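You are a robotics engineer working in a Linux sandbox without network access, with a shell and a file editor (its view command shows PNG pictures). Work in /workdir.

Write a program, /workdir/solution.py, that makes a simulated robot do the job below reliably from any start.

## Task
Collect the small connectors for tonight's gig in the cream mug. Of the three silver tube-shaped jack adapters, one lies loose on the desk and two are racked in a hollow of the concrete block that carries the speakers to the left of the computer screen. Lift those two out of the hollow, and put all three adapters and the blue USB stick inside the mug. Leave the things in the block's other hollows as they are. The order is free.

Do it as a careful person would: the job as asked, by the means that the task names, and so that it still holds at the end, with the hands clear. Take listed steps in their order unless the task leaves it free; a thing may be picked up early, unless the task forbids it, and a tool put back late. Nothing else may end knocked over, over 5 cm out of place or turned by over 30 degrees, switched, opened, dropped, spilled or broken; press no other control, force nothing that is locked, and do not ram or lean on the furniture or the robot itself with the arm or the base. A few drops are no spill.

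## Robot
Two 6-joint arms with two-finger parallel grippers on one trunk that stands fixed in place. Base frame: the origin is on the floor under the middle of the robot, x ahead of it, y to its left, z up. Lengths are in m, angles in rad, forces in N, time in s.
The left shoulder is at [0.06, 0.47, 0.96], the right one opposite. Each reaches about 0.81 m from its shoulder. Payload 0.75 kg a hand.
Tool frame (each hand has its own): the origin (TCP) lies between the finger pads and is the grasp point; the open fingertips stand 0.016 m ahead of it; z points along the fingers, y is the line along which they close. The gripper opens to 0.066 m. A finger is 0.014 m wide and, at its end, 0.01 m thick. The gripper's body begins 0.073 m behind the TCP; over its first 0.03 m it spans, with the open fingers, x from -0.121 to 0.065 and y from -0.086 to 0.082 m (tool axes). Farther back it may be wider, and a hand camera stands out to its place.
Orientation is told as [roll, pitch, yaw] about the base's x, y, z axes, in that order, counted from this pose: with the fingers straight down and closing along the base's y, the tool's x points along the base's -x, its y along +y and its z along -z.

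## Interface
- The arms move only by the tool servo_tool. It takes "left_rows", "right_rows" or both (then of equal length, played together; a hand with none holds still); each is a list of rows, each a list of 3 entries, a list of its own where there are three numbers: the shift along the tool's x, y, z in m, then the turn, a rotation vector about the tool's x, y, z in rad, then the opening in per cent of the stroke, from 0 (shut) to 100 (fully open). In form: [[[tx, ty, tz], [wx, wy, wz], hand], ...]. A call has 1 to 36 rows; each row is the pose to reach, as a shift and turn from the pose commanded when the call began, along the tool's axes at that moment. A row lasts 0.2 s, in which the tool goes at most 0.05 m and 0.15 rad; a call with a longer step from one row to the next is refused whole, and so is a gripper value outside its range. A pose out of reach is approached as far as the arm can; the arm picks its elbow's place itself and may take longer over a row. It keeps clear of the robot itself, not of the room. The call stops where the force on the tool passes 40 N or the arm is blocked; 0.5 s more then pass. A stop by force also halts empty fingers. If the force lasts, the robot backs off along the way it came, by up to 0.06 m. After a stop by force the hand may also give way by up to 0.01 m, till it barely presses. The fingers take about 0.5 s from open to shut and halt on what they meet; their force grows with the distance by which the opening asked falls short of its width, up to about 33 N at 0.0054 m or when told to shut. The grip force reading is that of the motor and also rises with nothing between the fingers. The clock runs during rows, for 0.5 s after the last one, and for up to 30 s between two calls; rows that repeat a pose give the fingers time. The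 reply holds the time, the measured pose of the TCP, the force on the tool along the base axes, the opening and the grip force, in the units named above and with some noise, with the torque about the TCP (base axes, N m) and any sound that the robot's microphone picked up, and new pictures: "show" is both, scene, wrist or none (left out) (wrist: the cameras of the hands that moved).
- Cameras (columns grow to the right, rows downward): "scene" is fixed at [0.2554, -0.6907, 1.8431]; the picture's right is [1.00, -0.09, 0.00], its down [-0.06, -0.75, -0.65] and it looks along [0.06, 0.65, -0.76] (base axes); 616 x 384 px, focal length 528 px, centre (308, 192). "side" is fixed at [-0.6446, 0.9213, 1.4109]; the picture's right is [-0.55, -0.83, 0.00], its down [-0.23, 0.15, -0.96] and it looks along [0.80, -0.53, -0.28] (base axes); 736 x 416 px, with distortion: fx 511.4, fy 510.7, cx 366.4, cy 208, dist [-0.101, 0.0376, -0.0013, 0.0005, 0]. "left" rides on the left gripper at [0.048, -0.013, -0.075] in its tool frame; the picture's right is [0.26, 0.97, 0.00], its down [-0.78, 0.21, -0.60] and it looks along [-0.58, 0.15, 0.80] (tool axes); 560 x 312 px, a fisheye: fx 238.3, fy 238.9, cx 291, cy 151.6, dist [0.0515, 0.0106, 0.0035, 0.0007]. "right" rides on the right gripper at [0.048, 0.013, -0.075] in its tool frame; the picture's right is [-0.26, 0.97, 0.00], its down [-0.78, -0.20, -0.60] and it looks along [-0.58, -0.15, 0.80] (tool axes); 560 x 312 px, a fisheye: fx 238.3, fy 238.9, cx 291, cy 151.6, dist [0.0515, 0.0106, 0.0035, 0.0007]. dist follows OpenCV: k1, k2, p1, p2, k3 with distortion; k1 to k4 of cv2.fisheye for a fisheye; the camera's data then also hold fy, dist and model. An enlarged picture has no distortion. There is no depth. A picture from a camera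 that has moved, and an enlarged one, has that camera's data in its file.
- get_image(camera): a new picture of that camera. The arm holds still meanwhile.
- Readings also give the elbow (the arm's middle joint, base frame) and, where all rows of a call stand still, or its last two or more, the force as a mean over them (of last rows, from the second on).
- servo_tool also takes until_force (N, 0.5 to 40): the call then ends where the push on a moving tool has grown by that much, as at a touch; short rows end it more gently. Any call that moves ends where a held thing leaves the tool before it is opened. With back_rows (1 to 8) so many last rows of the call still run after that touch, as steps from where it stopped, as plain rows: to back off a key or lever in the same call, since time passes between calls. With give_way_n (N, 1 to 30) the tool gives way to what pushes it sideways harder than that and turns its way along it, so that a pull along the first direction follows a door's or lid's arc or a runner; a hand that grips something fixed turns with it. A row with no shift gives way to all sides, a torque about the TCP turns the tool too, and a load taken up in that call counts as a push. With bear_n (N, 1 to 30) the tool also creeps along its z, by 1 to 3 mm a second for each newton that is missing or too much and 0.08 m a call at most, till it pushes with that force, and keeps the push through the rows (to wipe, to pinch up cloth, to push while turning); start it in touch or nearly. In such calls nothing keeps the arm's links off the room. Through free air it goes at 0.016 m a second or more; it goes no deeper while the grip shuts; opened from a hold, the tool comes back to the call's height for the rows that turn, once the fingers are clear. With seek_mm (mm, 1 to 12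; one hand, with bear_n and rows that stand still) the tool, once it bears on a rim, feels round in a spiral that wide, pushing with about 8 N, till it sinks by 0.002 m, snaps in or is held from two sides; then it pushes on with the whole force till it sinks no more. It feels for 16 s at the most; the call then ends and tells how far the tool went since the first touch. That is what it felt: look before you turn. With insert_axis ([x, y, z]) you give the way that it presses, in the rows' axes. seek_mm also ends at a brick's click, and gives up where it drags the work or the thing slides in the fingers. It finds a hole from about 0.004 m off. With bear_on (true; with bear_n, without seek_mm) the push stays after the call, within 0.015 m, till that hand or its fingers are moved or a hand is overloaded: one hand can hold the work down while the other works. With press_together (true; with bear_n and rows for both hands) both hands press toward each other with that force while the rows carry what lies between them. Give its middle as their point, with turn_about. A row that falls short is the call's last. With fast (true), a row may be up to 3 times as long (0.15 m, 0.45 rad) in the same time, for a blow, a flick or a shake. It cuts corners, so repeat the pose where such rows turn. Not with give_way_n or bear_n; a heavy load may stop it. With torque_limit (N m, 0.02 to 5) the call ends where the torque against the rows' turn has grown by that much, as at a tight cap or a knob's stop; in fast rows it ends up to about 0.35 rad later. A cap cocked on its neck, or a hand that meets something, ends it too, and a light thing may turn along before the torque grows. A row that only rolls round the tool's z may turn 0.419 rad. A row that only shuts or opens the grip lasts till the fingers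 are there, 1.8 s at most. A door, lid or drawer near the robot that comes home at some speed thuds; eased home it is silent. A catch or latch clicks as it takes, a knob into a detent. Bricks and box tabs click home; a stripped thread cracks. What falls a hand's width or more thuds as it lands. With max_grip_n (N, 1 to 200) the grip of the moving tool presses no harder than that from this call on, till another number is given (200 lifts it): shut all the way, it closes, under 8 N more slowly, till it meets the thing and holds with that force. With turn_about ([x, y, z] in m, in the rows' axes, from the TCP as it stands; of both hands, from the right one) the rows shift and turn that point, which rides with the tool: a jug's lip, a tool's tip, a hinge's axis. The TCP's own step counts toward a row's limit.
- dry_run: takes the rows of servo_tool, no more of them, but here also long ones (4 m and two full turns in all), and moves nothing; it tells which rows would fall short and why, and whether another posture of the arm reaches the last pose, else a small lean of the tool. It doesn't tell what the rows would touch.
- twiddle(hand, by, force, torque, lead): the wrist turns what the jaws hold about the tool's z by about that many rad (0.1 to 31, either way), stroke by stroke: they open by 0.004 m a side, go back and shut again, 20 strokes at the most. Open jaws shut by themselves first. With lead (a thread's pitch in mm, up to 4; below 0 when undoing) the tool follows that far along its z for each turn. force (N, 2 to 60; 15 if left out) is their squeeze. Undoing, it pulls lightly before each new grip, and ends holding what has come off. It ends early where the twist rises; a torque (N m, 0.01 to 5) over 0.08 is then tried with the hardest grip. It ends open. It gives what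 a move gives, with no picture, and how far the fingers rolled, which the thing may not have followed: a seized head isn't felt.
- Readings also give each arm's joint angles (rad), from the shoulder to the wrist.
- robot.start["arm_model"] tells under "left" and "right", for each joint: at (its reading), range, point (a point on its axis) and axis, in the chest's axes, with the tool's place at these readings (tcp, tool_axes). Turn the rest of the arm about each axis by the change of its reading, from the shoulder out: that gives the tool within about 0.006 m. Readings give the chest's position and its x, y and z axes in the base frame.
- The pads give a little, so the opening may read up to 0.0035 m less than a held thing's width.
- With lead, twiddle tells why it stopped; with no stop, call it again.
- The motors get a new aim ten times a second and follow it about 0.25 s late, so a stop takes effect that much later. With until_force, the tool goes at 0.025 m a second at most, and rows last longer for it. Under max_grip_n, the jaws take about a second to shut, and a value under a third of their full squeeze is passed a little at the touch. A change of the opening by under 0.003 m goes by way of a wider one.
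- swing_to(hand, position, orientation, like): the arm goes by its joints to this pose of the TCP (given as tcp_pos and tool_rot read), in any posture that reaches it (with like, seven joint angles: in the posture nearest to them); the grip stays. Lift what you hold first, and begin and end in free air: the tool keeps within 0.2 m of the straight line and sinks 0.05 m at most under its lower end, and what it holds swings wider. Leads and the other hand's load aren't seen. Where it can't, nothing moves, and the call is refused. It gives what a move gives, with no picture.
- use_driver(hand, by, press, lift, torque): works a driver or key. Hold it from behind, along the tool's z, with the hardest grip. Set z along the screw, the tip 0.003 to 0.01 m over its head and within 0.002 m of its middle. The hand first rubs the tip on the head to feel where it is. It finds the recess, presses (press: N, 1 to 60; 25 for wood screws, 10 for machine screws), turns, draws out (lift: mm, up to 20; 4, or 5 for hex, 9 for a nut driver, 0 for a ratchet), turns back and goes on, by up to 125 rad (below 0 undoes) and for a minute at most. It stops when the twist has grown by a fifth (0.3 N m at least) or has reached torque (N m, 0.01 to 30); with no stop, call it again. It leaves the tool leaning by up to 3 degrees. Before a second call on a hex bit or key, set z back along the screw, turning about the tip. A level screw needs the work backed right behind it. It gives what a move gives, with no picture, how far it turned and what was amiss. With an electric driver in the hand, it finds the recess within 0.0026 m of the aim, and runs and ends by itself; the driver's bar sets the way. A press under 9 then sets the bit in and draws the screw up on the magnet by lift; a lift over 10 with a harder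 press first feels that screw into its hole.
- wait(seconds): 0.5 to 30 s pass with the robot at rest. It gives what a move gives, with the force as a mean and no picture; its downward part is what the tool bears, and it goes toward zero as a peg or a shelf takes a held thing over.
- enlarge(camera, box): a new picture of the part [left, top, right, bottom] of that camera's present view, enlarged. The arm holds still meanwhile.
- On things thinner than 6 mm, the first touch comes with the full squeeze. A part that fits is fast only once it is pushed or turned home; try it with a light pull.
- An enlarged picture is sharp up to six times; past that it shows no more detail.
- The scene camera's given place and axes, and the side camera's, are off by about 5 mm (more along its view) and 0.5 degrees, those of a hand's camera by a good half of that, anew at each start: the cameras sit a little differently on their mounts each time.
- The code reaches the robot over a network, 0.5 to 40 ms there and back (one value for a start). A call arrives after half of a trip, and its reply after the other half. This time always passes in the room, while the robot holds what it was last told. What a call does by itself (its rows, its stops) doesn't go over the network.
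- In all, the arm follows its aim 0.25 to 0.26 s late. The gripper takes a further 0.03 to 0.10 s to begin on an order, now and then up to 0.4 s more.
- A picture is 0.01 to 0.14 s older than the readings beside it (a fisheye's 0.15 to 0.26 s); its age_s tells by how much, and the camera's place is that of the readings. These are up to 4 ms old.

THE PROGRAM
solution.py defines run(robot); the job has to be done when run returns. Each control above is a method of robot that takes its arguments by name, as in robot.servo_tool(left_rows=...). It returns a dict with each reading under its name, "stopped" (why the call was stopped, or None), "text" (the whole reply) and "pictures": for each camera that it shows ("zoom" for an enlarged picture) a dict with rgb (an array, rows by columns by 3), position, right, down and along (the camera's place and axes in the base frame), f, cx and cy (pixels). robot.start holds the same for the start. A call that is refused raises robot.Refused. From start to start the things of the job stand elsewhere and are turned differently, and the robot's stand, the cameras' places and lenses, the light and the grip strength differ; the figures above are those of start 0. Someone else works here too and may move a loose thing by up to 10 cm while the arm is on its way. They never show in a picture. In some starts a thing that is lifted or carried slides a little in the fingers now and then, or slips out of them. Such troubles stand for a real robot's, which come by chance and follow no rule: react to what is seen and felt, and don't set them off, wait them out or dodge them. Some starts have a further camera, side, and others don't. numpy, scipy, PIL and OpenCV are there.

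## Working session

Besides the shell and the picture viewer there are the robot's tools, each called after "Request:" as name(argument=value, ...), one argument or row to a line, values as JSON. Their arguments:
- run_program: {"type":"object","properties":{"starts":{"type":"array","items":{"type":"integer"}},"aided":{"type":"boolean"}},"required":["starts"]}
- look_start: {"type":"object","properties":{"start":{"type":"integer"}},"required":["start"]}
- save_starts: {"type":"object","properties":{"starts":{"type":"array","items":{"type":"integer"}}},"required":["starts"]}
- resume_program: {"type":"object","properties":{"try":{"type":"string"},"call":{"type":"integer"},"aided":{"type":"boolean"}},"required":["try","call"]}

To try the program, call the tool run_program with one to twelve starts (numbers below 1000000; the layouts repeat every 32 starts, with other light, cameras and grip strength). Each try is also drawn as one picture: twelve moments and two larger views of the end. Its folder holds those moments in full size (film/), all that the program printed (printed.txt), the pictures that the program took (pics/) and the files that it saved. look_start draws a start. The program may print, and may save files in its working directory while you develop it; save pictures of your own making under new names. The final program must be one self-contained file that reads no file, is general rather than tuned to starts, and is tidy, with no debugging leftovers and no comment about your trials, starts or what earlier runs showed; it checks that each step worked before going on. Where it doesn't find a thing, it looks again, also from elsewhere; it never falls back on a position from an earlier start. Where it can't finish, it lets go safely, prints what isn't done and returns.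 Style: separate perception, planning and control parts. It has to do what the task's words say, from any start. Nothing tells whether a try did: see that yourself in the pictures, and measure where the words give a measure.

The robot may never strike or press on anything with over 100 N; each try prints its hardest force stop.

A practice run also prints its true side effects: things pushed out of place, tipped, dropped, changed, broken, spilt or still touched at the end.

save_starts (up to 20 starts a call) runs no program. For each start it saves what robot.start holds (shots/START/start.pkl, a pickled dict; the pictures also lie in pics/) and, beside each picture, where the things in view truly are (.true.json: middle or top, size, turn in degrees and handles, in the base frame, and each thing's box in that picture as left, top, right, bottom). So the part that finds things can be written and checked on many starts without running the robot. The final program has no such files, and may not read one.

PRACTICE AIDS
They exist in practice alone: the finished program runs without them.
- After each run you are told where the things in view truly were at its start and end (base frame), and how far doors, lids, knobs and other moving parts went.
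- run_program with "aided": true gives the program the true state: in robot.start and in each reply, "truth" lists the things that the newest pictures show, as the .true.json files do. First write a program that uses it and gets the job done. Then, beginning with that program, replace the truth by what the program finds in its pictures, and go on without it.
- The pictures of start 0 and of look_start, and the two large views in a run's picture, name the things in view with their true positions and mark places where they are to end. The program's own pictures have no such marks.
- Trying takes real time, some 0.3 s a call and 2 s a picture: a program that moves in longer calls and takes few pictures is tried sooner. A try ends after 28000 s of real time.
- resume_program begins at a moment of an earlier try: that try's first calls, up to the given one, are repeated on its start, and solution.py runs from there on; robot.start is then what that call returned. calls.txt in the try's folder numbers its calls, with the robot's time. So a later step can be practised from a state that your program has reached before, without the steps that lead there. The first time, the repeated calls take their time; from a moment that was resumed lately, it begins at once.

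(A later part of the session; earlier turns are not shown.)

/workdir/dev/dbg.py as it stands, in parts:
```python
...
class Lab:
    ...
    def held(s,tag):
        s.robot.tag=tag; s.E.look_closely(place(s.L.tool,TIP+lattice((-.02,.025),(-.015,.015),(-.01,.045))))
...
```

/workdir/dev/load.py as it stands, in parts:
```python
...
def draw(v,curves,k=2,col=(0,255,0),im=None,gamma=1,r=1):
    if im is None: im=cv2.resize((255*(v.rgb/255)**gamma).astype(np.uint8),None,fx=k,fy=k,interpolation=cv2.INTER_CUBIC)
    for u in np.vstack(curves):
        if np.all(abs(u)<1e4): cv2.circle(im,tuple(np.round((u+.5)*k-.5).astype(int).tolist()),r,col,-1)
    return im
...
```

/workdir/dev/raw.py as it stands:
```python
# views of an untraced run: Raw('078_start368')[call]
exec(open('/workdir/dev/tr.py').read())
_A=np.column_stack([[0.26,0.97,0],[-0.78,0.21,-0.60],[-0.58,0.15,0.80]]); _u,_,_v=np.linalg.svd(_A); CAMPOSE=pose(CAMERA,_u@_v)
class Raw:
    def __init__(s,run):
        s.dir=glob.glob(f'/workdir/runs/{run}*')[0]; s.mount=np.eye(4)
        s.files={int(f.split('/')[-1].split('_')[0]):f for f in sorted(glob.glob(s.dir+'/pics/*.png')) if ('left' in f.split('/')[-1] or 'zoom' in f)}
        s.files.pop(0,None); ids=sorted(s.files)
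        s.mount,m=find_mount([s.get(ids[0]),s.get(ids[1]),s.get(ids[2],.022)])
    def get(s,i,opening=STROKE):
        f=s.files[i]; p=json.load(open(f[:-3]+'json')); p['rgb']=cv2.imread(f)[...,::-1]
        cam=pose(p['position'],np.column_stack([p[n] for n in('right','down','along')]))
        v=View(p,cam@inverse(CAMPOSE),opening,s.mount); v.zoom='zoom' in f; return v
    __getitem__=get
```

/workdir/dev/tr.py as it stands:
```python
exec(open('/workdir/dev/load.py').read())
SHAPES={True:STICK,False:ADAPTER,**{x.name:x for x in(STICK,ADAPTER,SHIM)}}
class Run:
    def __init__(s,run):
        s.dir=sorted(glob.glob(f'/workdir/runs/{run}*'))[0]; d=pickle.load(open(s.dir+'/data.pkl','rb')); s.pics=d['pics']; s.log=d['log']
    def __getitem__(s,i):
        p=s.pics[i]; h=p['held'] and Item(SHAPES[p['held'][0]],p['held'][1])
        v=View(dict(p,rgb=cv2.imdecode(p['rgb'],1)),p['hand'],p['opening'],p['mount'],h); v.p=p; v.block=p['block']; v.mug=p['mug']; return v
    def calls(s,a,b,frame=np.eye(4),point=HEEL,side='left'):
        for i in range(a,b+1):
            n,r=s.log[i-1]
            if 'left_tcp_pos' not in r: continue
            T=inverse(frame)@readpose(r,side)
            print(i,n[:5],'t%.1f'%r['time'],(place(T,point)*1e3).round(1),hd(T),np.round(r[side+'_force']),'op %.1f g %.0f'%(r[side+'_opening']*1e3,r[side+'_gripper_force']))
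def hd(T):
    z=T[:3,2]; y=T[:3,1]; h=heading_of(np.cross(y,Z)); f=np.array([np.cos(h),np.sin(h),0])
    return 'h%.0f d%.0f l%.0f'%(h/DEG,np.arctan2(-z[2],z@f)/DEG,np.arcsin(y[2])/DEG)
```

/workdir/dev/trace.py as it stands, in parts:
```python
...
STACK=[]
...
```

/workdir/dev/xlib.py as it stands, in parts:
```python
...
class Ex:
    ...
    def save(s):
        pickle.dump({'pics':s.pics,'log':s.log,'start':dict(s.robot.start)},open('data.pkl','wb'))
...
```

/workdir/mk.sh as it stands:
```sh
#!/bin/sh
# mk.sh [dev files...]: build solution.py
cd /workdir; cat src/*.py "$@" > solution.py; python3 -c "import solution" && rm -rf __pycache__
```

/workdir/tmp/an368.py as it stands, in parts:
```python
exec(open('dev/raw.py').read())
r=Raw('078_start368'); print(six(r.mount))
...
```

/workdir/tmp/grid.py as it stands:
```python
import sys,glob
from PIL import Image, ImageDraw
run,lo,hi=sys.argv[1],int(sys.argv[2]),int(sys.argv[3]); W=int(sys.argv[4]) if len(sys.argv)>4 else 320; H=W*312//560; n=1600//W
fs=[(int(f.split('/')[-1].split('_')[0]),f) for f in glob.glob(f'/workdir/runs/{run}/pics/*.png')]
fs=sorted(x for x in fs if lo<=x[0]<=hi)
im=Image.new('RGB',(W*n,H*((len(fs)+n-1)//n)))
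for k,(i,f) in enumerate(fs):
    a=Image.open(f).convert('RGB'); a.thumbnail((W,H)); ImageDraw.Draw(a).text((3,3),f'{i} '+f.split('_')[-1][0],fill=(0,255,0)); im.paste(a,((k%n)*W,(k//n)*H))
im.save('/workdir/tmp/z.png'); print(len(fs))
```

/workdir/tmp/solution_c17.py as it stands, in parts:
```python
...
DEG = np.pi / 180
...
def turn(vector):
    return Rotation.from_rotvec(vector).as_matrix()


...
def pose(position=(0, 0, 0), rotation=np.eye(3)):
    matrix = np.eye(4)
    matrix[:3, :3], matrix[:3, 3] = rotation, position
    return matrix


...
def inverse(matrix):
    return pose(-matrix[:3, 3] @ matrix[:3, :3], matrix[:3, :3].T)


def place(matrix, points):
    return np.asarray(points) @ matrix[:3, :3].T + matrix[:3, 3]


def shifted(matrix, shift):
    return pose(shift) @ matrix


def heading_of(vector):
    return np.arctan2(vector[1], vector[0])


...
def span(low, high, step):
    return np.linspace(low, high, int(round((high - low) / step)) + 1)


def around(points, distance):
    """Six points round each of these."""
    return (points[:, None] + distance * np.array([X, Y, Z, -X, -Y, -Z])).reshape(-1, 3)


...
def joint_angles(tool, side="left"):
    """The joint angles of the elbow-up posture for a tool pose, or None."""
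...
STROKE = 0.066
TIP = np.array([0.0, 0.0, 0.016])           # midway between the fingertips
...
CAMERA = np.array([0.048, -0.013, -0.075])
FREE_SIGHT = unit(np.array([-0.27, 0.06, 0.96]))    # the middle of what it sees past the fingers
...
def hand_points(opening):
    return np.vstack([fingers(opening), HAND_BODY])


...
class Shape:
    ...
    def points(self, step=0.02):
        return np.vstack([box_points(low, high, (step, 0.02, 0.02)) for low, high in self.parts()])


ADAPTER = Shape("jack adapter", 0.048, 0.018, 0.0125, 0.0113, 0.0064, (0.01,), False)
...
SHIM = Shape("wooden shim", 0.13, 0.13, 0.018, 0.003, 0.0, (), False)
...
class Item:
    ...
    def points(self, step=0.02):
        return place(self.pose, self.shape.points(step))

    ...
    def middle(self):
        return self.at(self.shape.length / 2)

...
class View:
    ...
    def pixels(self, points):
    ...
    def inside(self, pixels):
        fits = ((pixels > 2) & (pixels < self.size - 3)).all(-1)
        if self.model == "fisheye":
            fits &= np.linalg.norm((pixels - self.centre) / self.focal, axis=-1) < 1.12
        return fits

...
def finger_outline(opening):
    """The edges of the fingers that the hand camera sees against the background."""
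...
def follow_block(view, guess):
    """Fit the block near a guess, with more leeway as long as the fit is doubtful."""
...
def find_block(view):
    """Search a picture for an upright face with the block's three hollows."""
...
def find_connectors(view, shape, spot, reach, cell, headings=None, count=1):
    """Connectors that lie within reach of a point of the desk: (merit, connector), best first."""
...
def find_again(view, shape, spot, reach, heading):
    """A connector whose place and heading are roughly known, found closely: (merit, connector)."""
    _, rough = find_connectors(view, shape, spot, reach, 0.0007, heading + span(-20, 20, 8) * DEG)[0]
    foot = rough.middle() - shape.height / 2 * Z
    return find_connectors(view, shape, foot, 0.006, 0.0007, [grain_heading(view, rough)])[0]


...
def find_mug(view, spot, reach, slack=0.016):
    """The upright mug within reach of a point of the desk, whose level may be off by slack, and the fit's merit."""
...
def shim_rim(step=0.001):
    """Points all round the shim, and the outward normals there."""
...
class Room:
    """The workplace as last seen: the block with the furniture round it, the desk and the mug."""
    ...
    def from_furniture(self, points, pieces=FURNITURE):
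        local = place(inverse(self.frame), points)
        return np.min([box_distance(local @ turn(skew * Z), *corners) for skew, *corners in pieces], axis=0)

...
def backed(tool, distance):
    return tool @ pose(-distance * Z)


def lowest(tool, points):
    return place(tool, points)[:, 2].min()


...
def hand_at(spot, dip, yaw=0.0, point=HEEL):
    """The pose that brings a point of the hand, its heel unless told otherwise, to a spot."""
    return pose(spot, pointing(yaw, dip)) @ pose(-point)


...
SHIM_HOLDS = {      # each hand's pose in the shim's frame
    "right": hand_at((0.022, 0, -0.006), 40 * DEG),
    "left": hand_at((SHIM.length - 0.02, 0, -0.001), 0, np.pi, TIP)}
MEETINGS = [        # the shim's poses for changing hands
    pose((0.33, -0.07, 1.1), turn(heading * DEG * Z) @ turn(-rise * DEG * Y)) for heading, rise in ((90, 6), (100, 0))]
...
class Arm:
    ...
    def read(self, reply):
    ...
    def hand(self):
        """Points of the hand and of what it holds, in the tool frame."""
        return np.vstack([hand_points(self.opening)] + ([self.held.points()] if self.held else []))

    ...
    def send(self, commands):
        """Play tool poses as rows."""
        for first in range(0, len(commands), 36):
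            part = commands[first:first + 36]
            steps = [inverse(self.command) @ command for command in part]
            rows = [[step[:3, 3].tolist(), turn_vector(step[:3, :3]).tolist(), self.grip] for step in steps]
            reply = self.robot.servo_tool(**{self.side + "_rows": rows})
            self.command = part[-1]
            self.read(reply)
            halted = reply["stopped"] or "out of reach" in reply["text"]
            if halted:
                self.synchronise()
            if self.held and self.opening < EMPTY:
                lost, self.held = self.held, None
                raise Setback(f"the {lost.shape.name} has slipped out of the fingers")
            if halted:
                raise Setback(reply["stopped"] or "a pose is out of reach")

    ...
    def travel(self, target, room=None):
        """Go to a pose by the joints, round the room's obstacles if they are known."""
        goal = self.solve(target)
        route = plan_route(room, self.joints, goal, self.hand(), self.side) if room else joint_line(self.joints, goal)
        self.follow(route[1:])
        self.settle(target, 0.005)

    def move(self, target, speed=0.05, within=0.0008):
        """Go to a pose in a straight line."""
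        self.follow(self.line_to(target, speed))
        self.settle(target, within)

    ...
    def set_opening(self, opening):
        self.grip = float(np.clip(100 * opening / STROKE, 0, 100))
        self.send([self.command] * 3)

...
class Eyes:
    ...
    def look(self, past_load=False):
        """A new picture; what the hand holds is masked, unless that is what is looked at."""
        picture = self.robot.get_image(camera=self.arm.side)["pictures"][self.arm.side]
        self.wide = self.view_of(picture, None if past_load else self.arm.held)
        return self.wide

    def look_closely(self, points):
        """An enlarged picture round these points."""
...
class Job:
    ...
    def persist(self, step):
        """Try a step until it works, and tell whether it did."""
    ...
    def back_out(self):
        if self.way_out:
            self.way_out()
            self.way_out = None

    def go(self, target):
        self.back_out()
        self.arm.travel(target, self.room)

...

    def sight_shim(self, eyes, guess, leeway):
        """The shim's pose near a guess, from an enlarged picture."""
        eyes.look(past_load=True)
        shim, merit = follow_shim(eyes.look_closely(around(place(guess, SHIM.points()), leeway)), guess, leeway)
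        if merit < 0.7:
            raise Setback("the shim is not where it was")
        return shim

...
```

View /workdir/tmp/z.png

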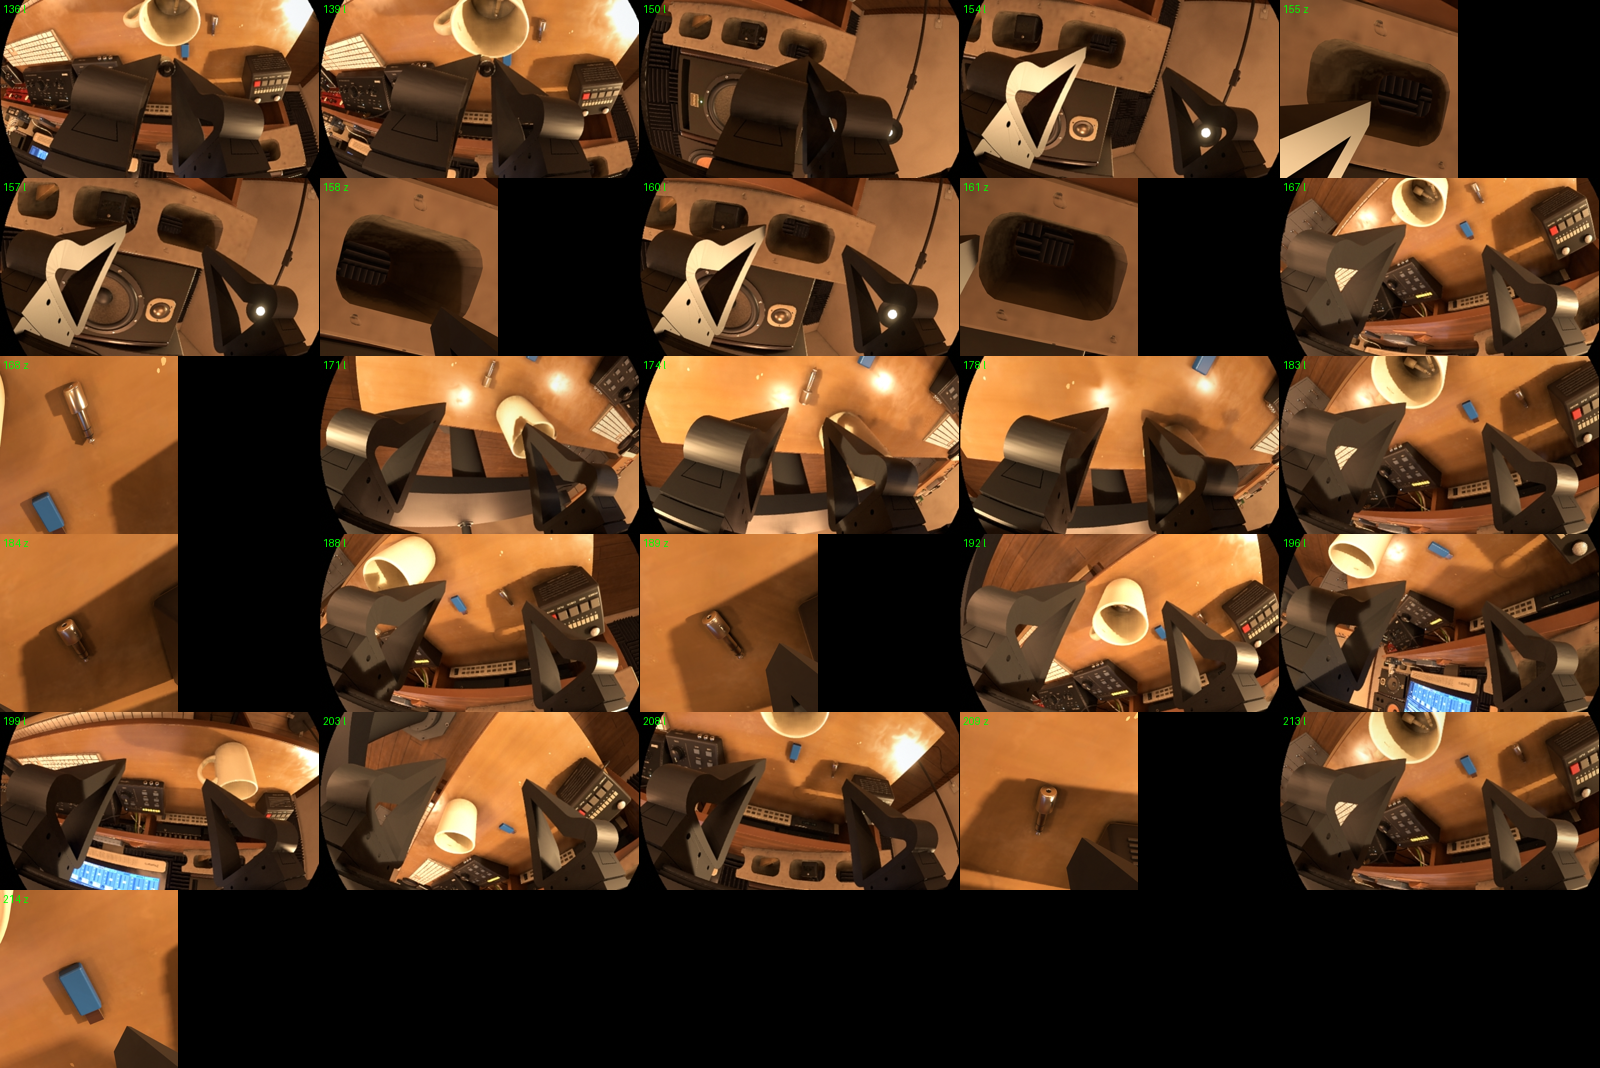

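```bash
cd /workdir && cat > tmp/an385.py <<'E'
exec(open('dev/raw.py').read())
r=Raw('081_start385')
spot=np.array([.612,.171,.803])
for i in (183,188,208,213,192,203):
    v=r[i]; m,g=find_connectors(v,ADAPTER,spot,.05,.0015)[0]; print(i,round(m,2),g.middle())
    if i in(183,188,208):
        z=r[i+1]; m2,f=find_connectors(z,ADAPTER,g.middle()-ADAPTER.height/2*Z,.012,.001)[0]; print('    zoom',m2,f.middle(),heading_of(f.pose[:3,0])/DEG)
        m2,f=find_connectors(z,ADAPTER,g.middle()-ADAPTER.height/2*Z,.012,.001,span(0,350,10)*DEG)[0]; print('    known',m2,f.middle(),heading_of(f.pose[:3,0])/DEG)
E
python tmp/an385.py; python tmp/grid.py 081_start383 137 270 400
```

```text
183 0.68 [0.6007 0.1868 0.8087]
    zoom 0.34655434 [0.5997 0.1858 0.8087] 19.999999999999996
    known 0.5214717 [0.5927 0.1838 0.8087] -149.99999999999997
188 0.45 [0.6022 0.1868 0.8087]
    zoom 0.29266852 [0.6012 0.1838 0.8087] 19.999999999999996
    known 0.5269041 [0.6002 0.1878 0.8087] 19.999999999999996
208 0.45 [0.6007 0.1838 0.8087]
    zoom 0.32750112 [0.6017 0.1838 0.8087] 19.999999999999996
    known 0.5167759 [0.5977 0.1828 0.8087] 9.999999999999998
213 0.52 [0.5977 0.1853 0.8087]
192 0.09 [0.5857 0.1943 0.8087]
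203 0.0 [0.5947 0.2169 0.8087]
22
```

View /workdir/tmp/z.png

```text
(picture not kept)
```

```bash
cd /workdir && cat src/35_shim.py
```

```text
# --- the wooden shim (frame: x from its round end to its square one, z up) ----

def shim_rim(step=0.001):
    """Points all round the shim, and the outward normals there."""
    corners, normals = [], []
    for quarter, radius in enumerate((0.0035, 0.0075, 0.0075, 0.0035)):
        outward = circle(1, count=16)[np.arange(4 * quarter, 4 * quarter + 5) % 16]
        centre = SHIM.length / 2 * X + np.sign(outward[2]) * (np.array([SHIM.length, SHIM.width, 0]) / 2 - radius)
        corners.append(centre + radius * outward)
        normals.append(outward)
    loop, outward = (np.vstack(part + part[:1])[:21] for part in (corners, normals))
    return resampled(loop, loop, step), resampled(outward, loop, step)


def shim_edges(camera, count=72):
    """The shim's silhouette for a camera in its frame, in even steps as seen from there; its normals point outwards."""
    points, outward = shim_rim()
    facing = np.tanh(20 * (unit(camera - points) * outward).sum(1))
    points[:, 2] = -facing * np.sign(camera[2]) * SHIM.height / 2
    sights = unit(points - camera)
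    return resampled(points, sights, run_lengths(sights)[-1] / count)[::1 if camera[2] < 0 else -1]


def shim_step(inside, outside):
    """The strength of an edge round orange wood, which may glare white, from 0 to 1."""
    paler = np.maximum((inside - outside) @ [1, 0, -1], 0)
    within, beyond = (np.maximum(ramp(-coolness(side), 0.7, 1.2), ramp(side[..., 1], 170, 230))
                      for side in (inside, outside))
    return np.maximum(paler / (paler + 8 + 0.1 * inside[..., 0]), within * (1 - beyond) * colour_step(inside, outside))


def fit_shim(view, guess, spread, pivot=SHIM.length / 2 * X):
    """The shim's pose from its outline, and the merit of the fit. spread and pivot count in its own frame."""
    edges = shim_edges(place(inverse(guess), view.camera[:3, 3]))

    def moved(change):
        return guess @ pose(pivot) @ nudge(change) @ pose(-pivot)

    change, merit = fit_outline([view], lambda view, change: [view.pixels(place(moved(change), edges))],
                                spread, (0.045, 0.03, 0.02, 0.014, 0.01, 0.007, 0.005), shim_step)
    return moved(change), merit


def follow_shim(view, guess, leeway):
    """The shim's pose near a guess, and the merit of the fit."""
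    camera, middle = view.camera[:3, 3], place(guess, SHIM.length / 2 * X)
    edges, sight = shim_edges(place(inverse(guess), camera))[::2], unit(middle - camera)
    across, steps, tilts = unit(np.cross(sight, guess[:3, 0])), span(-leeway, leeway, 0.003), span(-8, 8, 4) * DEG
    shifts = lattice(steps, steps) @ [across, np.cross(sight, across)]
    gap, trials = 0.002 * view.focal[0] / np.linalg.norm(middle - camera), []
    for nearer, yaw, pitch in lattice(span(-leeway, leeway, 0.018), tilts, tilts):
        trial = pose(middle - nearer * sight, guess[:3, :3] @ turn((0, pitch, yaw))) @ pose(-SHIM.length / 2 * X)
        support = edge_support(view, [view.pixels(place(trial, edges) + shifts[:, None])], gap, shim_step)
        trials.append((support.max(), shifted(trial, shifts[support.argmax()])))
    trials.sort(key=lambda pair: -pair[0])
    fits = [fit_shim(view, trial, [0.01] * 3 + [0.04, 0.07, 0.07]) for _, trial in trials[:6]]
    return max(fits, key=lambda fit: fit[1])


def fit_held_shim(view, guess):
    """The pose of the shim in the fingers, where it can pivot but hardly slide; and the merit of the fit."""
    pivot = place(inverse(guess) @ view.hand, TIP / 2)
    trials = [guess @ pose(pivot, turn(pitch * Y)) @ pose(-pivot) for pitch in span(-12, 12, 3) * DEG]
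    return max((fit_shim(view, trial, [0.001, 0.001, 0.0007, 0.01, 0.05, 0.01], pivot) for trial in trials),
               key=lambda fit: fit[1])


def find_shim(view, spot, reach):
    """The shim, lying within reach of a point of the shelf with its round end to the right; and the merit."""
    cell, margin = 0.002, 0.076
    places, colours, seen = top_view(view, spot, reach + margin, cell)
    orange = ramp(narrow_parts(colours[..., 0] - colours[..., 2], 0.03 / cell), 10, 50)
    steps, headings, merits = span(-margin, margin, cell), span(0, 176, 4) * DEG, []
    for heading in headings:
        local = lattice(steps, steps, [0]).reshape(len(steps), -1, 3) @ turn(heading * Z)
        outside = box_distance(local + SHIM.length / 2 * X, *SHIM.parts()[0])
        beside = np.abs(outside - 0.007) < 0.004
        merits.append(mean_under(outside < 0, orange, seen, 0.8) - mean_under(beside, orange, seen))
    which, *best = np.unravel_index(np.argmax(merits), np.shape(merits))
    return follow_shim(view, level_pose(places[tuple(best)], headings[which]) @ pose(-SHIM.length / 2 * X), 0.04)
```

```bash
cd /workdir && ls runs/081_start383/film; sed -n 186,270p runs/081_start383/calls.txt | tr '\n' ';' | sed 's/servo_tool/S/g'; python - <<'E'
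from PIL import Image
import glob
a=Image.open('/workdir/runs/081_start383/pics/209_left.png').convert('RGB').crop((200,0,480,140)).resize((840,420),Image.LANCZOS).rotate(180)
a=a.point(lambda v:255*(v/255)**.6)
fs=sorted(glob.glob('/workdir/runs/081_start383/film/*'))
im=Image.new('RGB',(1680,840)); im.paste(a,(0,0))
for k,i in enumerate((4,5,6)):
    b=Image.open(fs[i]).convert('RGB'); b.thumbnail((840,420)); im.paste(b,(((k+1)%2)*840,((k+1)//2)*420))
im.save('/workdir/tmp/z.png')
E
```

```text
00_0s.png
01_51s.png
02_78s.png
03_116s.png
04_149s.png
05_188s.png
06_239s.png
07_300s.png
08_373s.png
09_524s.png
10_651s.png
11_768s.png
186 347.4 s get_image;187 347.5 s enlarge;188 350.9 s S;189 354.4 s S;190 355.6 s S;191 358.1 s S;192 360.5 s S;193 362.3 s S;194 362.3 s get_image;195 362.4 s enlarge;196 366.3 s S;197 369.7 s S;198 370.8 s S;199 373.4 s S;200 375.8 s S;201 377.3 s S;202 378.9 s S;203 378.9 s get_image;204 379.0 s enlarge;205 383.0 s S;206 386.4 s S;207 387.5 s S;208 390.1 s S;209 392.7 s S;210 394.2 s S;211 395.8 s S;212 395.8 s get_image;213 395.9 s enlarge;214 400.2 s S;215 404.9 s S;216 406.1 s S;217 408.8 s S;218 410.4 s S;219 411.9 s S;220 413.3 s S;221 415.1 s S;222 416.6 s S;223 418.0 s S;224 419.6 s S;225 420.9 s S;226 422.5 s S;227 424.2 s S;228 426.0 s S;229 428.2 s S;230 433.4 s S;231 435.2 s S;232 435.2 s get_image;233 435.3 s enlarge;234 444.6 s S;235 446.4 s S;236 454.3 s S;237 455.6 s S;238 455.7 s get_image;239 456.9 s S;240 459.3 s S;241 459.3 s get_image;242 459.5 s enlarge;243 461.7 s S;244 463.2 s S;245 463.3 s get_image;246 463.4 s enlarge;247 465.2 s S;248 465.2 s get_image;249 465.4 s enlarge;250 471.2 s S;251 476.7 s S;252 477.8 s S;253 477.9 s get_image;254 481.9 s enlarge;255 489.0 s S;256 489.1 s get_image;257 491.7 s S;258 494.1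 s S;259 494.1 s get_image;260 496.8 s S;261 496.8 s get_image;262 499.2 s S;263 500.8 s S;264 502.3 s S;265 503.7 s S;266 505.2 s S;267 506.6 s S;268 508.1 s S;269 509.7 s S;270 511.2 s S;
```

View /workdir/tmp/z.png

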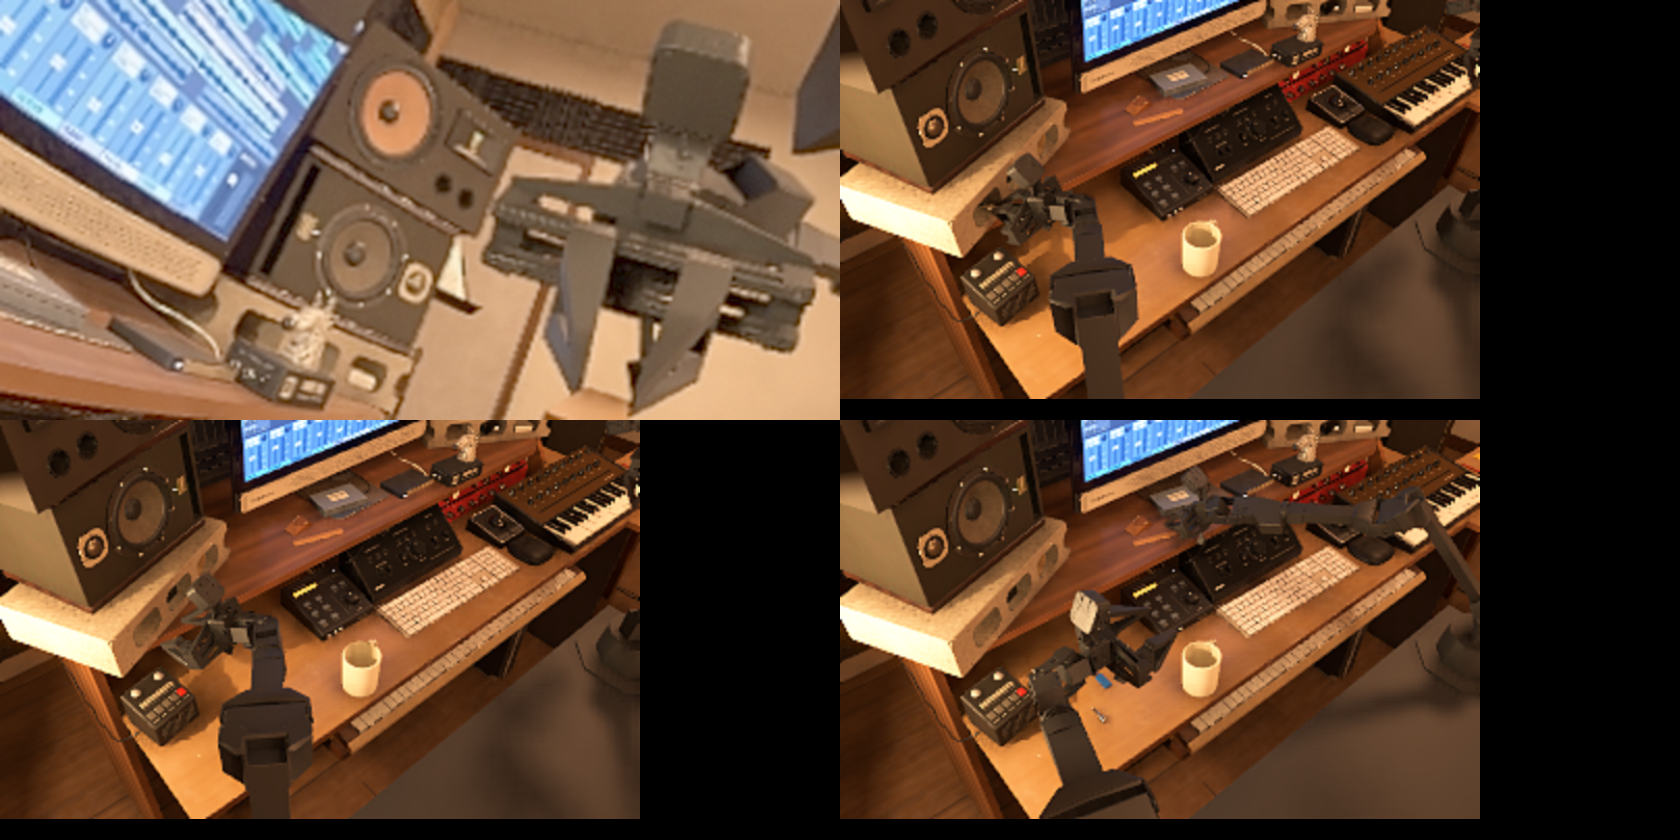

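```bash
cd /workdir && cat > tmp/an383.py <<'E'
exec(open('dev/raw.py').read())
ims=[]
for run,ids in (('081_start383',(209,218)),('081_start382',None)):
    r=Raw(run)
    if ids is None:
        ids=[i for i in sorted(r.files) if 'left' in r.files[i] and abs(r[i].camera[1,3]-.2)<.08 and r[i].camera[0,3]<.36 and r[i].camera[1,2]<-.7 and r[i].camera[2,2]>.3][:4]; print(ids)
    for k,i in enumerate(ids):
        v=r[i]; h=heading_of(-v.hand[:3,2]); M=MEETINGS[int(h>95*DEG)]
        print(run,i,six(inverse(M@SHIM_HOLDS['left'])@v.hand))
        Rr=M@SHIM_HOLDS['right']
        im=draw(v,[v.pixels(place(M,shim_rim(.003)[0]))],2,gamma=.6); im=draw(v,[v.pixels(place(Rr,np.vstack(finger_outline(.018))))],2,(255,0,0),im)
        ims.append(im[:300,300:1100][::-1,::-1])
ims+=[ims[0]*0]*(len(ims)%2)
cv2.imwrite('tmp/z.png',np.vstack([np.hstack(ims[i:i+2]) for i in range(0,len(ims),2)])[...,::-1])
E
python tmp/an383.py
```

```text
081_start383 209 [  1.7   0.  -69.6  -0.2   0.2  -0.1]
081_start383 218 [  0.9  -0.6 -69.9  -0.2   0.2   0.1]
[137, 146]
081_start382 137 [  0.8   0.6 -70.2  -0.1  -0.   -0.1]
081_start382 146 [  0.1   1.4 -70.1  -0.5  -0.3  -0.2]
```

View /workdir/tmp/z.png

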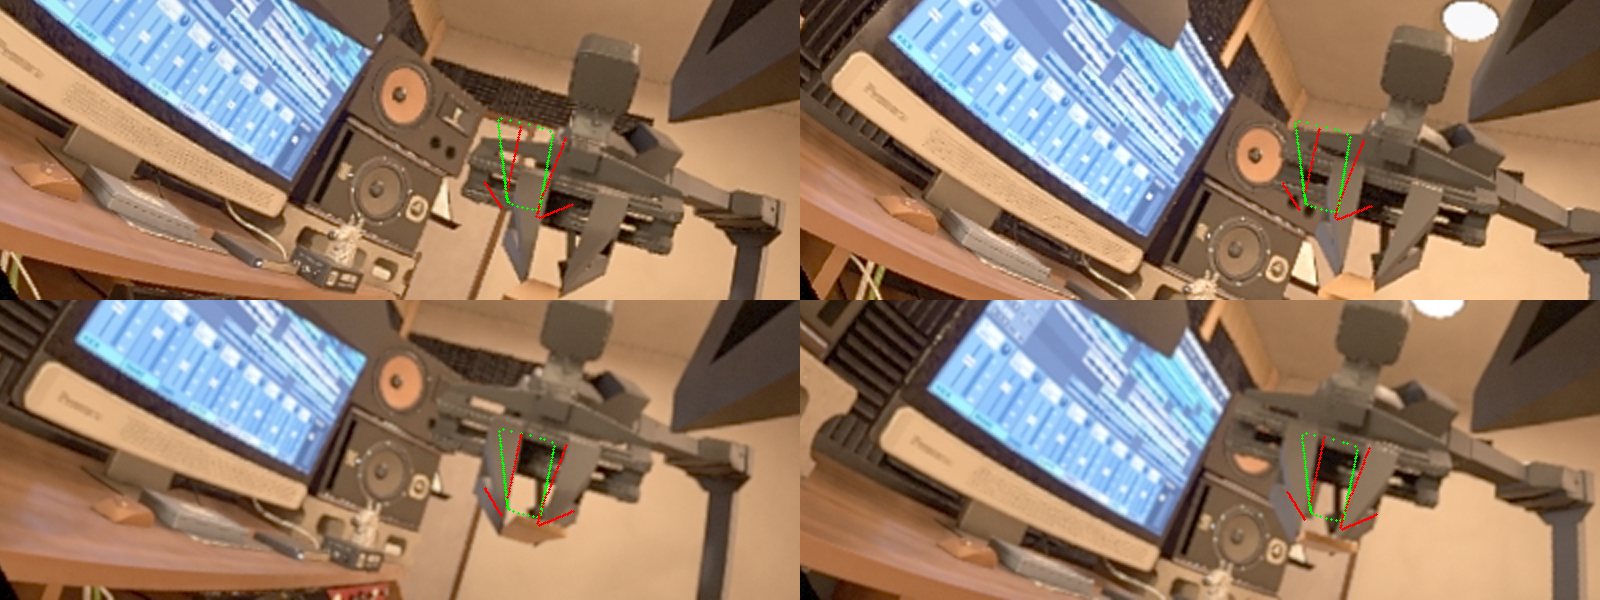

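```bash
cd /workdir && for f in runs/0[5-7]*/trace.txt; do awk -v f=$f '/ pass_shim/{n=1;k++} /sight_shim|EXC in pass_shim/{if(n){sub(/^[0-9]+ +/,""); print substr(f,6,12),k,substr($0,1,110); n=0}}' $f; done | sed 's/sight_shim//' ; cat dev/mklabs.py
```

```text
051_start226 1  p9 [ 326.   -80.7 1051.4] h90.1 p-3.8 r0.1 | in hand [70.3 -5.3  4.3 -0.3 -3.8  0.1]
054_start226 1  p2 [ 336.2  -56.2 1080.9] h93.4 p7.8 r0.1 | in hand [-56.7   9.9  72.6  -0.1   7.5  -3.6]
055_start0/t 1  p18 [ 318.2  -64.5 1111.7] h89.9 p-1.8 r-0.2 | in hand [ 65.2 -12.6  -9.8  -0.2  -1.6   0.4]
055_start0/t 2 EXC in  Setback('the shim is not where it was')
055_start0/t 3 EXC in  Setback('the shim is not where it was')
055_start0/t 4 EXC in  Setback('the shim is not where it was')
055_start0/t 5 EXC in  Setback('the shim is not where it was')
055_start0/t 6 EXC in  Setback('the shim is not where it was')
057_start1/t 1 EXC in  Setback('the shim is not where it was')
057_start1/t 2  p38 [ 316.3  -78.3 1094.3] h98.6 p-5.8 r3.2 | in hand [ 75.5 -12.7  13.4  -2.7  -5.8   1.6]
057_start1/t 3  p52 [ 338.9  -55.5 1103.3] h92.4 p8.5 r-1.2 | in hand [-67.   11.   46.3   1.3   2.7  -2.5]
057_start3/t 1  p21 [ 313.   -84.1 1073.9] h85.6 p7.7 r-0.1 | in hand [ 89.  -10.1  20.9   0.8   1.6   4.4]
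057_start3/t 2  p35 [ 344.6  -52.7 1092.7] h93.9 p10.5 r0.3 | in hand [-65.   19.9  58.   -1.    4.5  -3.5]
058_start226 1  p35 [ 322.8  -84.5 1096.1] h85.9 p5.2 r0.3 | in hand [84.6 -0.6  3.9  0.2 -0.7  4. ]
058_start226 2  p62 [ 338.8  -63.7 1092.5] h94.7 p4.2 r-1.5 | in hand [-59.2  13.1  51.    1.4  -1.7  -4.8]
059_start213 1  p51 [ 313.1  -94.8 1078.3] h88.2 p6.2 r3.0 | in hand [ 97.9 -14.5  20.   -2.4   0.5   1.9]
059_start213 2  p88 [ 343.3  -49.7 1111.4] h91.1 p6.9 r0.4 | in hand [-73.9  15.7  36.6  -0.1   0.8  -1.3]
062_start217 1  p37 [ 329.3  -71.8 1103.5] h87.5 p3.4 r1.7 | in hand [71.6  3.4 -1.  -1.4 -2.4  2.5]
062_start217 2  p74 [ 331.4  -64.8 1078.5] h92.5 p12.5 r-1.0 | in hand [-49.3   4.1  72.7   1.3   6.5  -2.6]
064_start233 1 EXC in  Setback('the shim is not where it was')
064_start233 2  p38 [ 314.5  -81.  1088.5] h99.1 p1.7 r0.8 | in hand [ 78.3 -15.7  10.1  -1.2   1.8   0.8]
064_start233 3  p64 [ 340.6  -60.  1102.5] h93.2 p3.3 r-1.7 | in hand [-65.5  12.4  41.    1.3  -2.6  -3. ]
065_start300 1  p52 [ 353.2  -66.3 1117.1] h97.5 p3.3 r-1.0 | in hand [ 66.9  14.4 -13.5   0.6  -2.7  -7.7]
065_start300 2  p90 [ 309.3  -63.5 1075.8] h84.4 p6.8 r0.5 | in hand [-54.1 -26.   69.5   0.1   0.7   5.6]
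066_start313 1  p49 [ 331.   -75.7 1103.7] h88.4 p3.6 r2.8 | in hand [75.7  4.2 -1.9 -3.  -2.4  1.6]
066_start313 2  p75 [ 328.4  -52.4 1089.4] h92.1 p7.4 r-0.9 | in hand [-68.7   0.7  59.9   0.7   1.2  -1.9]
067_start321 1 EXC in  Setback('the shim is not where it was')
067_start321 2  p38 [ 313.   -75.7 1089. ] h96.5 p-2.3 r2.5 | in hand [ 73.8 -12.6  14.3  -2.3  -2.2   3.5]
067_start321 3  p62 [ 338.6  -61.6 1115.7] h92.1 p3.6 r-2.2 | in hand [-64.1  10.5  27.3   2.2  -2.4  -2.1]
068_start315 1  p36 [ 335.8  -65.  1102.9] h92.3 p-0.6 r0.4 | in hand [64.6  2.3  6.3 -0.6 -6.4 -2.4]
068_start315 2  p74 [ 326.2  -72.  1093.8] h88.8 p10.0 r-0.8 | in hand [-46.   -6.5  54.3   0.9   3.9   1.7]
068_start318 1  p31 [ 330.5  -75.1 1084.1] h94.2 p1.9 r-0.4 | in hand [76.2 -4.4 20.3  0.6 -3.9 -4.1]
068_start318 2  p54 [ 327.   -66.6 1111.9] h85.2 p9.5 r1.0 | in hand [-55.2  -7.4  37.4  -0.    3.4   4.6]
068_start327 1  p40 [ 348.2  -83.5 1099.1] h90.0 p3.4 r2.0 | in hand [83.2 18.4  3.7 -2.2 -2.4 -0. ]
068_start327 2  p80 [ 311.2  -63.8 1091.6] h89.5 p7.1 r-0.9 | in hand [-57.7 -20.1  54.8   1.1   0.9   0.3]
074_start300 1  p22 [ 351.7  -65.7 1118.9] h95.8 p2.3 r0.3 | in hand [ 67.5  16.3 -14.4  -0.7  -3.7  -6. ]
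074_start300 2  p68 [ 309.7  -61.9 1075.3] h84.3 p7.6 r1.1 | in hand [-54.4 -25.2  72.   -0.7   1.6   5.8]
075_start300 1  p20 [ 350.6  -67.5 1118.6] h94.5 p0.9 r-0.9 | in hand [ 67.5  15.3 -13.4   0.8  -5.2  -4.4]
075_start300 2  p52 [ 307.4  -62.2 1069.5] h84.5 p11.6 r0.9 | in hand [-47.7 -27.4  81.2   0.2   5.7   5.4]
076_start230 1  p18 [ 304.8  -88.8 1078.1] h86.4 p4.2 r2.5 | in hand [ 91.7 -19.1  24.1  -2.   -1.6   3.7]
076_start230 2  p51 [ 345.7  -62.9 1117.2] h95.3 p3.3 r-1.1 | in hand [-61.7  21.1  28.4   0.3  -2.7  -5. ]
077_start315 1 EXC in  Setback('the shim is not where it was')
077_start315 2  p24 [ 366.1  -77.4 1100.8] h111.7 p-9.4 r2.2 | in hand [ 87.9  16.9  13.6  -1.4  -9.6 -11.6]
077_start315 3  p72 [ 324.9  -68.5 1093.4] h88.0 p11.2 r-0.5 | in hand [-49.   -7.   57.5   0.9   5.    2.1]
# mklabs.py : builds solution.py that restores the state at one of several resume points (matched by time) and does the rest of the job
import sys,os
exec(open('/workdir/dev/tr.py').read())
L=lambda a:None if a is None else np.round(a,6).tolist()
states={}
for spec in sys.argv[1:]:
    run,call,left,*held=spec.split(':'); R=Run(run); call=int(call)
    p=[p for p in R.pics if p['call']<=call and p.get('side','left')=='left'][-1]
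    q=[p for p in R.pics if p['call']>call][0]
    r=[r for n,r in R.log[:call] if 'left_tcp_pos' in r][-1]
    states[spec]=dict(tcp=list(r['left_tcp_pos']),mount=L(p['mount']),block=L(p['block']),mug=L(p['mug']),left=int(left),held=L(q['held'][1]) if held else None)
    print(spec,R.dir,r['time'],states[spec]['tcp'])
s=f'''
STATES={states}
def run(robot):
    global SPY,JOB
    SPY=Spy(robot); JOB=job=Job(SPY)
    name,s=min(STATES.items(),key=lambda kv:np.linalg.norm(np.subtract(kv[1]['tcp'],robot.start['left_tcp_pos']))); print(name)
    job.eyes.mount=np.array(s['mount']); job.room=Room(np.array(s['block']))
    job.room.mug=np.array(s['mug']); job.mug_known=True; job.wanted[ADAPTER]=s['left']
    if s['held']: job.arm.held=Item(ADAPTER,np.array(s['held'])); job.arm.grip=0.0; job.way_out=job.leave_hollow
    try:
        job.collect(); job.tidy_up(); job.persist(job.stand_clear); job.report()
    finally:
        open('trace.txt','w').write('\\n'.join(LOG)+'\\n'); pickle.dump(dict(pics=SPY.pics,log=SPY.log),open('data.pkl','wb'))
'''
open('/workdir/tmp/labrun.py','w').write(s)
os.system(f'/workdir/mk.sh dev/trace.py tmp/labrun.py')
```

```bash
cd /workdir
cat > tmp/ghosts.py <<'E'
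exec(open('/workdir/dev/raw.py').read())
out=[]
def judge(name,v,z,R,truths,spot):
    # the candidate that this zoom was taken for
    if not hasattr(v,'cands'): v.cands=[(m,g) for m,g in find_connectors(v,ADAPTER,spot,.2,.0015,count=5) if m>.15]
    if not v.cands: return
    m,g=min(v.cands,key=lambda c:np.linalg.norm(z.pixels(c[1].middle())-z.size/2))
    if not z.inside(z.pixels(g.middle())): return
    foot=g.middle()-ADAPTER.height/2*Z
    try:
        m2,f=find_connectors(z,ADAPTER,foot,.012,.001)[0]
        m3,_=find_again(z,ADAPTER,f.middle()-ADAPTER.height/2*Z,.006,heading_of(f.pose[:3,0]))
    except Setback: return
    true=any(np.linalg.norm(f.middle()[:2]-t[:2])<.035 for t in truths)
    print(name,'TRUE ' if true else 'ghost','%.2f %.2f %.2f'%(m,m2,m3),(place(inverse(R.frame),f.middle())[:2]*1e3).round(),'furn %.0f'%(R.from_furniture(f.points()).min()*1e3),flush=True)
def spot_of(v,R):
    c=v.camera[:3,3]; d=v.hand[:3,:3]@FREE_SIGHT; return c+d*(R.desk-c[2])/d[2]
for run,truth,lo in (('081_start385',[np.array([.612,.171])],183),('078_start368',[np.array([.467,.496])],143)):
    r=Raw(run); ids=sorted(r.files); B,_=find_block(r[ids[3]]); R=Room(B)
    for i in ids[6:14]:
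        if not r[i].zoom:
            b,m=follow_block(r[i],R.block)
            if m>.7: R.block=b
    R.mug=find_mug(r[ids[5]],R.spot(-.15,-.19),.2,.04)[0]; n=0
    for i in ids:
        if i<lo or n>14: continue
        w=r[i]
        if not w.zoom: v=w
        elif v.camera[2,2]<-.5: judge(f'{run} {i}',v,w,R,truth,spot_of(v,R)); n+=1
for d in sorted(glob.glob('/workdir/runs/0[4-8]*/data.pkl'),reverse=True):
    name=d.split('/')[-2]
    try: r=Run(name); r[0]
    except Exception: continue
    if not any(p['truth'] for p in r.pics): continue
    for i,p in enumerate(r.pics):
        if p['tag'] not in('search','') or p['block'] is None or p['mug'] is None: continue
        w=r[i]
        if p.get('model')=='fisheye': v=w
        else:
            R=Room(p['block'],p['mug']); T=[np.array(t['centre']) for t in p['truth'] if t['name']=='jack adapter' and t['centre'][2]<.83]
            U=[np.array(t['centre']) for t in p['truth'] if t['name']=='usb stick']
            if U and np.linalg.norm(w.pixels(U[0])-w.size/2)<.2*w.size[0]: continue
            if v.camera[2,2]<-.3: judge(f'{name} {i}',v,w,R,T,spot_of(v,R))
E
(OMP_NUM_THREADS=1 nohup python tmp/ghosts.py > tmp/ghosts.txt 2>&1 &)
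cat > tmp/lab.py <<'E'
LOOK=hand_at((SHIM.length+0.05,0,-0.07),-25*DEG,np.pi,TIP)
def _collect(s):
    s.go(backed(MEETINGS[0] @ SHIM_HOLDS["left"], 0.12))
    if not s.persist(s.take_shim): return
    STACK.append('lab'); s.back_out()
    M=MEETINGS[0]; s.arm.travel(backed(M@LOOK,.05),s.room); s.arm.set_opening(STROKE)
    for droop,off in ((0,(0,0,0)),(10,(0,0,0)),(-8,(0.015,0,.02)),(10,(-.015,0,-.02)),(20,(0,0,0))):
        S=shifted(M@pose(.022*X,turn(droop*DEG*Y))@pose(-.022*X),off)
        s.helper.arm.travel(S@inverse(s.helper.arm.held.pose),s.room)
        for L in (LOOK,hand_at((SHIM.length+0.055,0,-0.05),-12*DEG,np.pi,TIP)):
            s.arm.move(M@L,.1,.003)
            s.eyes.look(past_load=True); s.eyes.look_closely(around(place(M,SHIM.points()),.045))
Job.collect=_collect
Job.tidy_up=lambda s:None
Job.stand_clear=lambda s:None
Job.locate_mug=lambda s:None
E
./mk.sh dev/trace.py tmp/lab.py; python - <<'E'
exec(open('/workdir/dev/tr.py').read())
L=hand_at((SHIM.length+0.05,0,-0.07),-25*DEG,np.pi,TIP)
for M in MEETINGS:
    for T in (backed(M@L,.05),M@L,backed(M@SHIM_HOLDS['left'],.07)):
        print(joint_angles(T),lowest(T,hand_points(STROKE)), place(inverse(M)@T,CAMERA))
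E
```

```text
[ 0.3626  0.3092  2.3442  2.0407  1.7014 -2.6834] 0.9234120742094494 [ 0.2875  0.013  -0.1731]
[ 0.5063  0.2945  2.2662  2.1677  1.5914 -2.641 ] 0.9396904819323073 [ 0.2422  0.013  -0.152 ]
[ 0.4967 -0.0855  2.081   1.6848  1.0759 -1.9978] 1.0609625473129862 [ 0.271  0.013 -0.049]
[ 0.5677  0.4082  2.5328  2.3685  1.8672 -2.9874] 0.8789176638521743 [ 0.2875  0.013  -0.1731]
[ 0.6934  0.3594  2.4246  2.507   1.7253 -2.9106] 0.9000485769392093 [ 0.2422  0.013  -0.152 ]
[ 0.6414 -0.1899  2.3505  2.1048  0.9206 -2.3444] 1.033 [ 0.271  0.013 -0.049]
```

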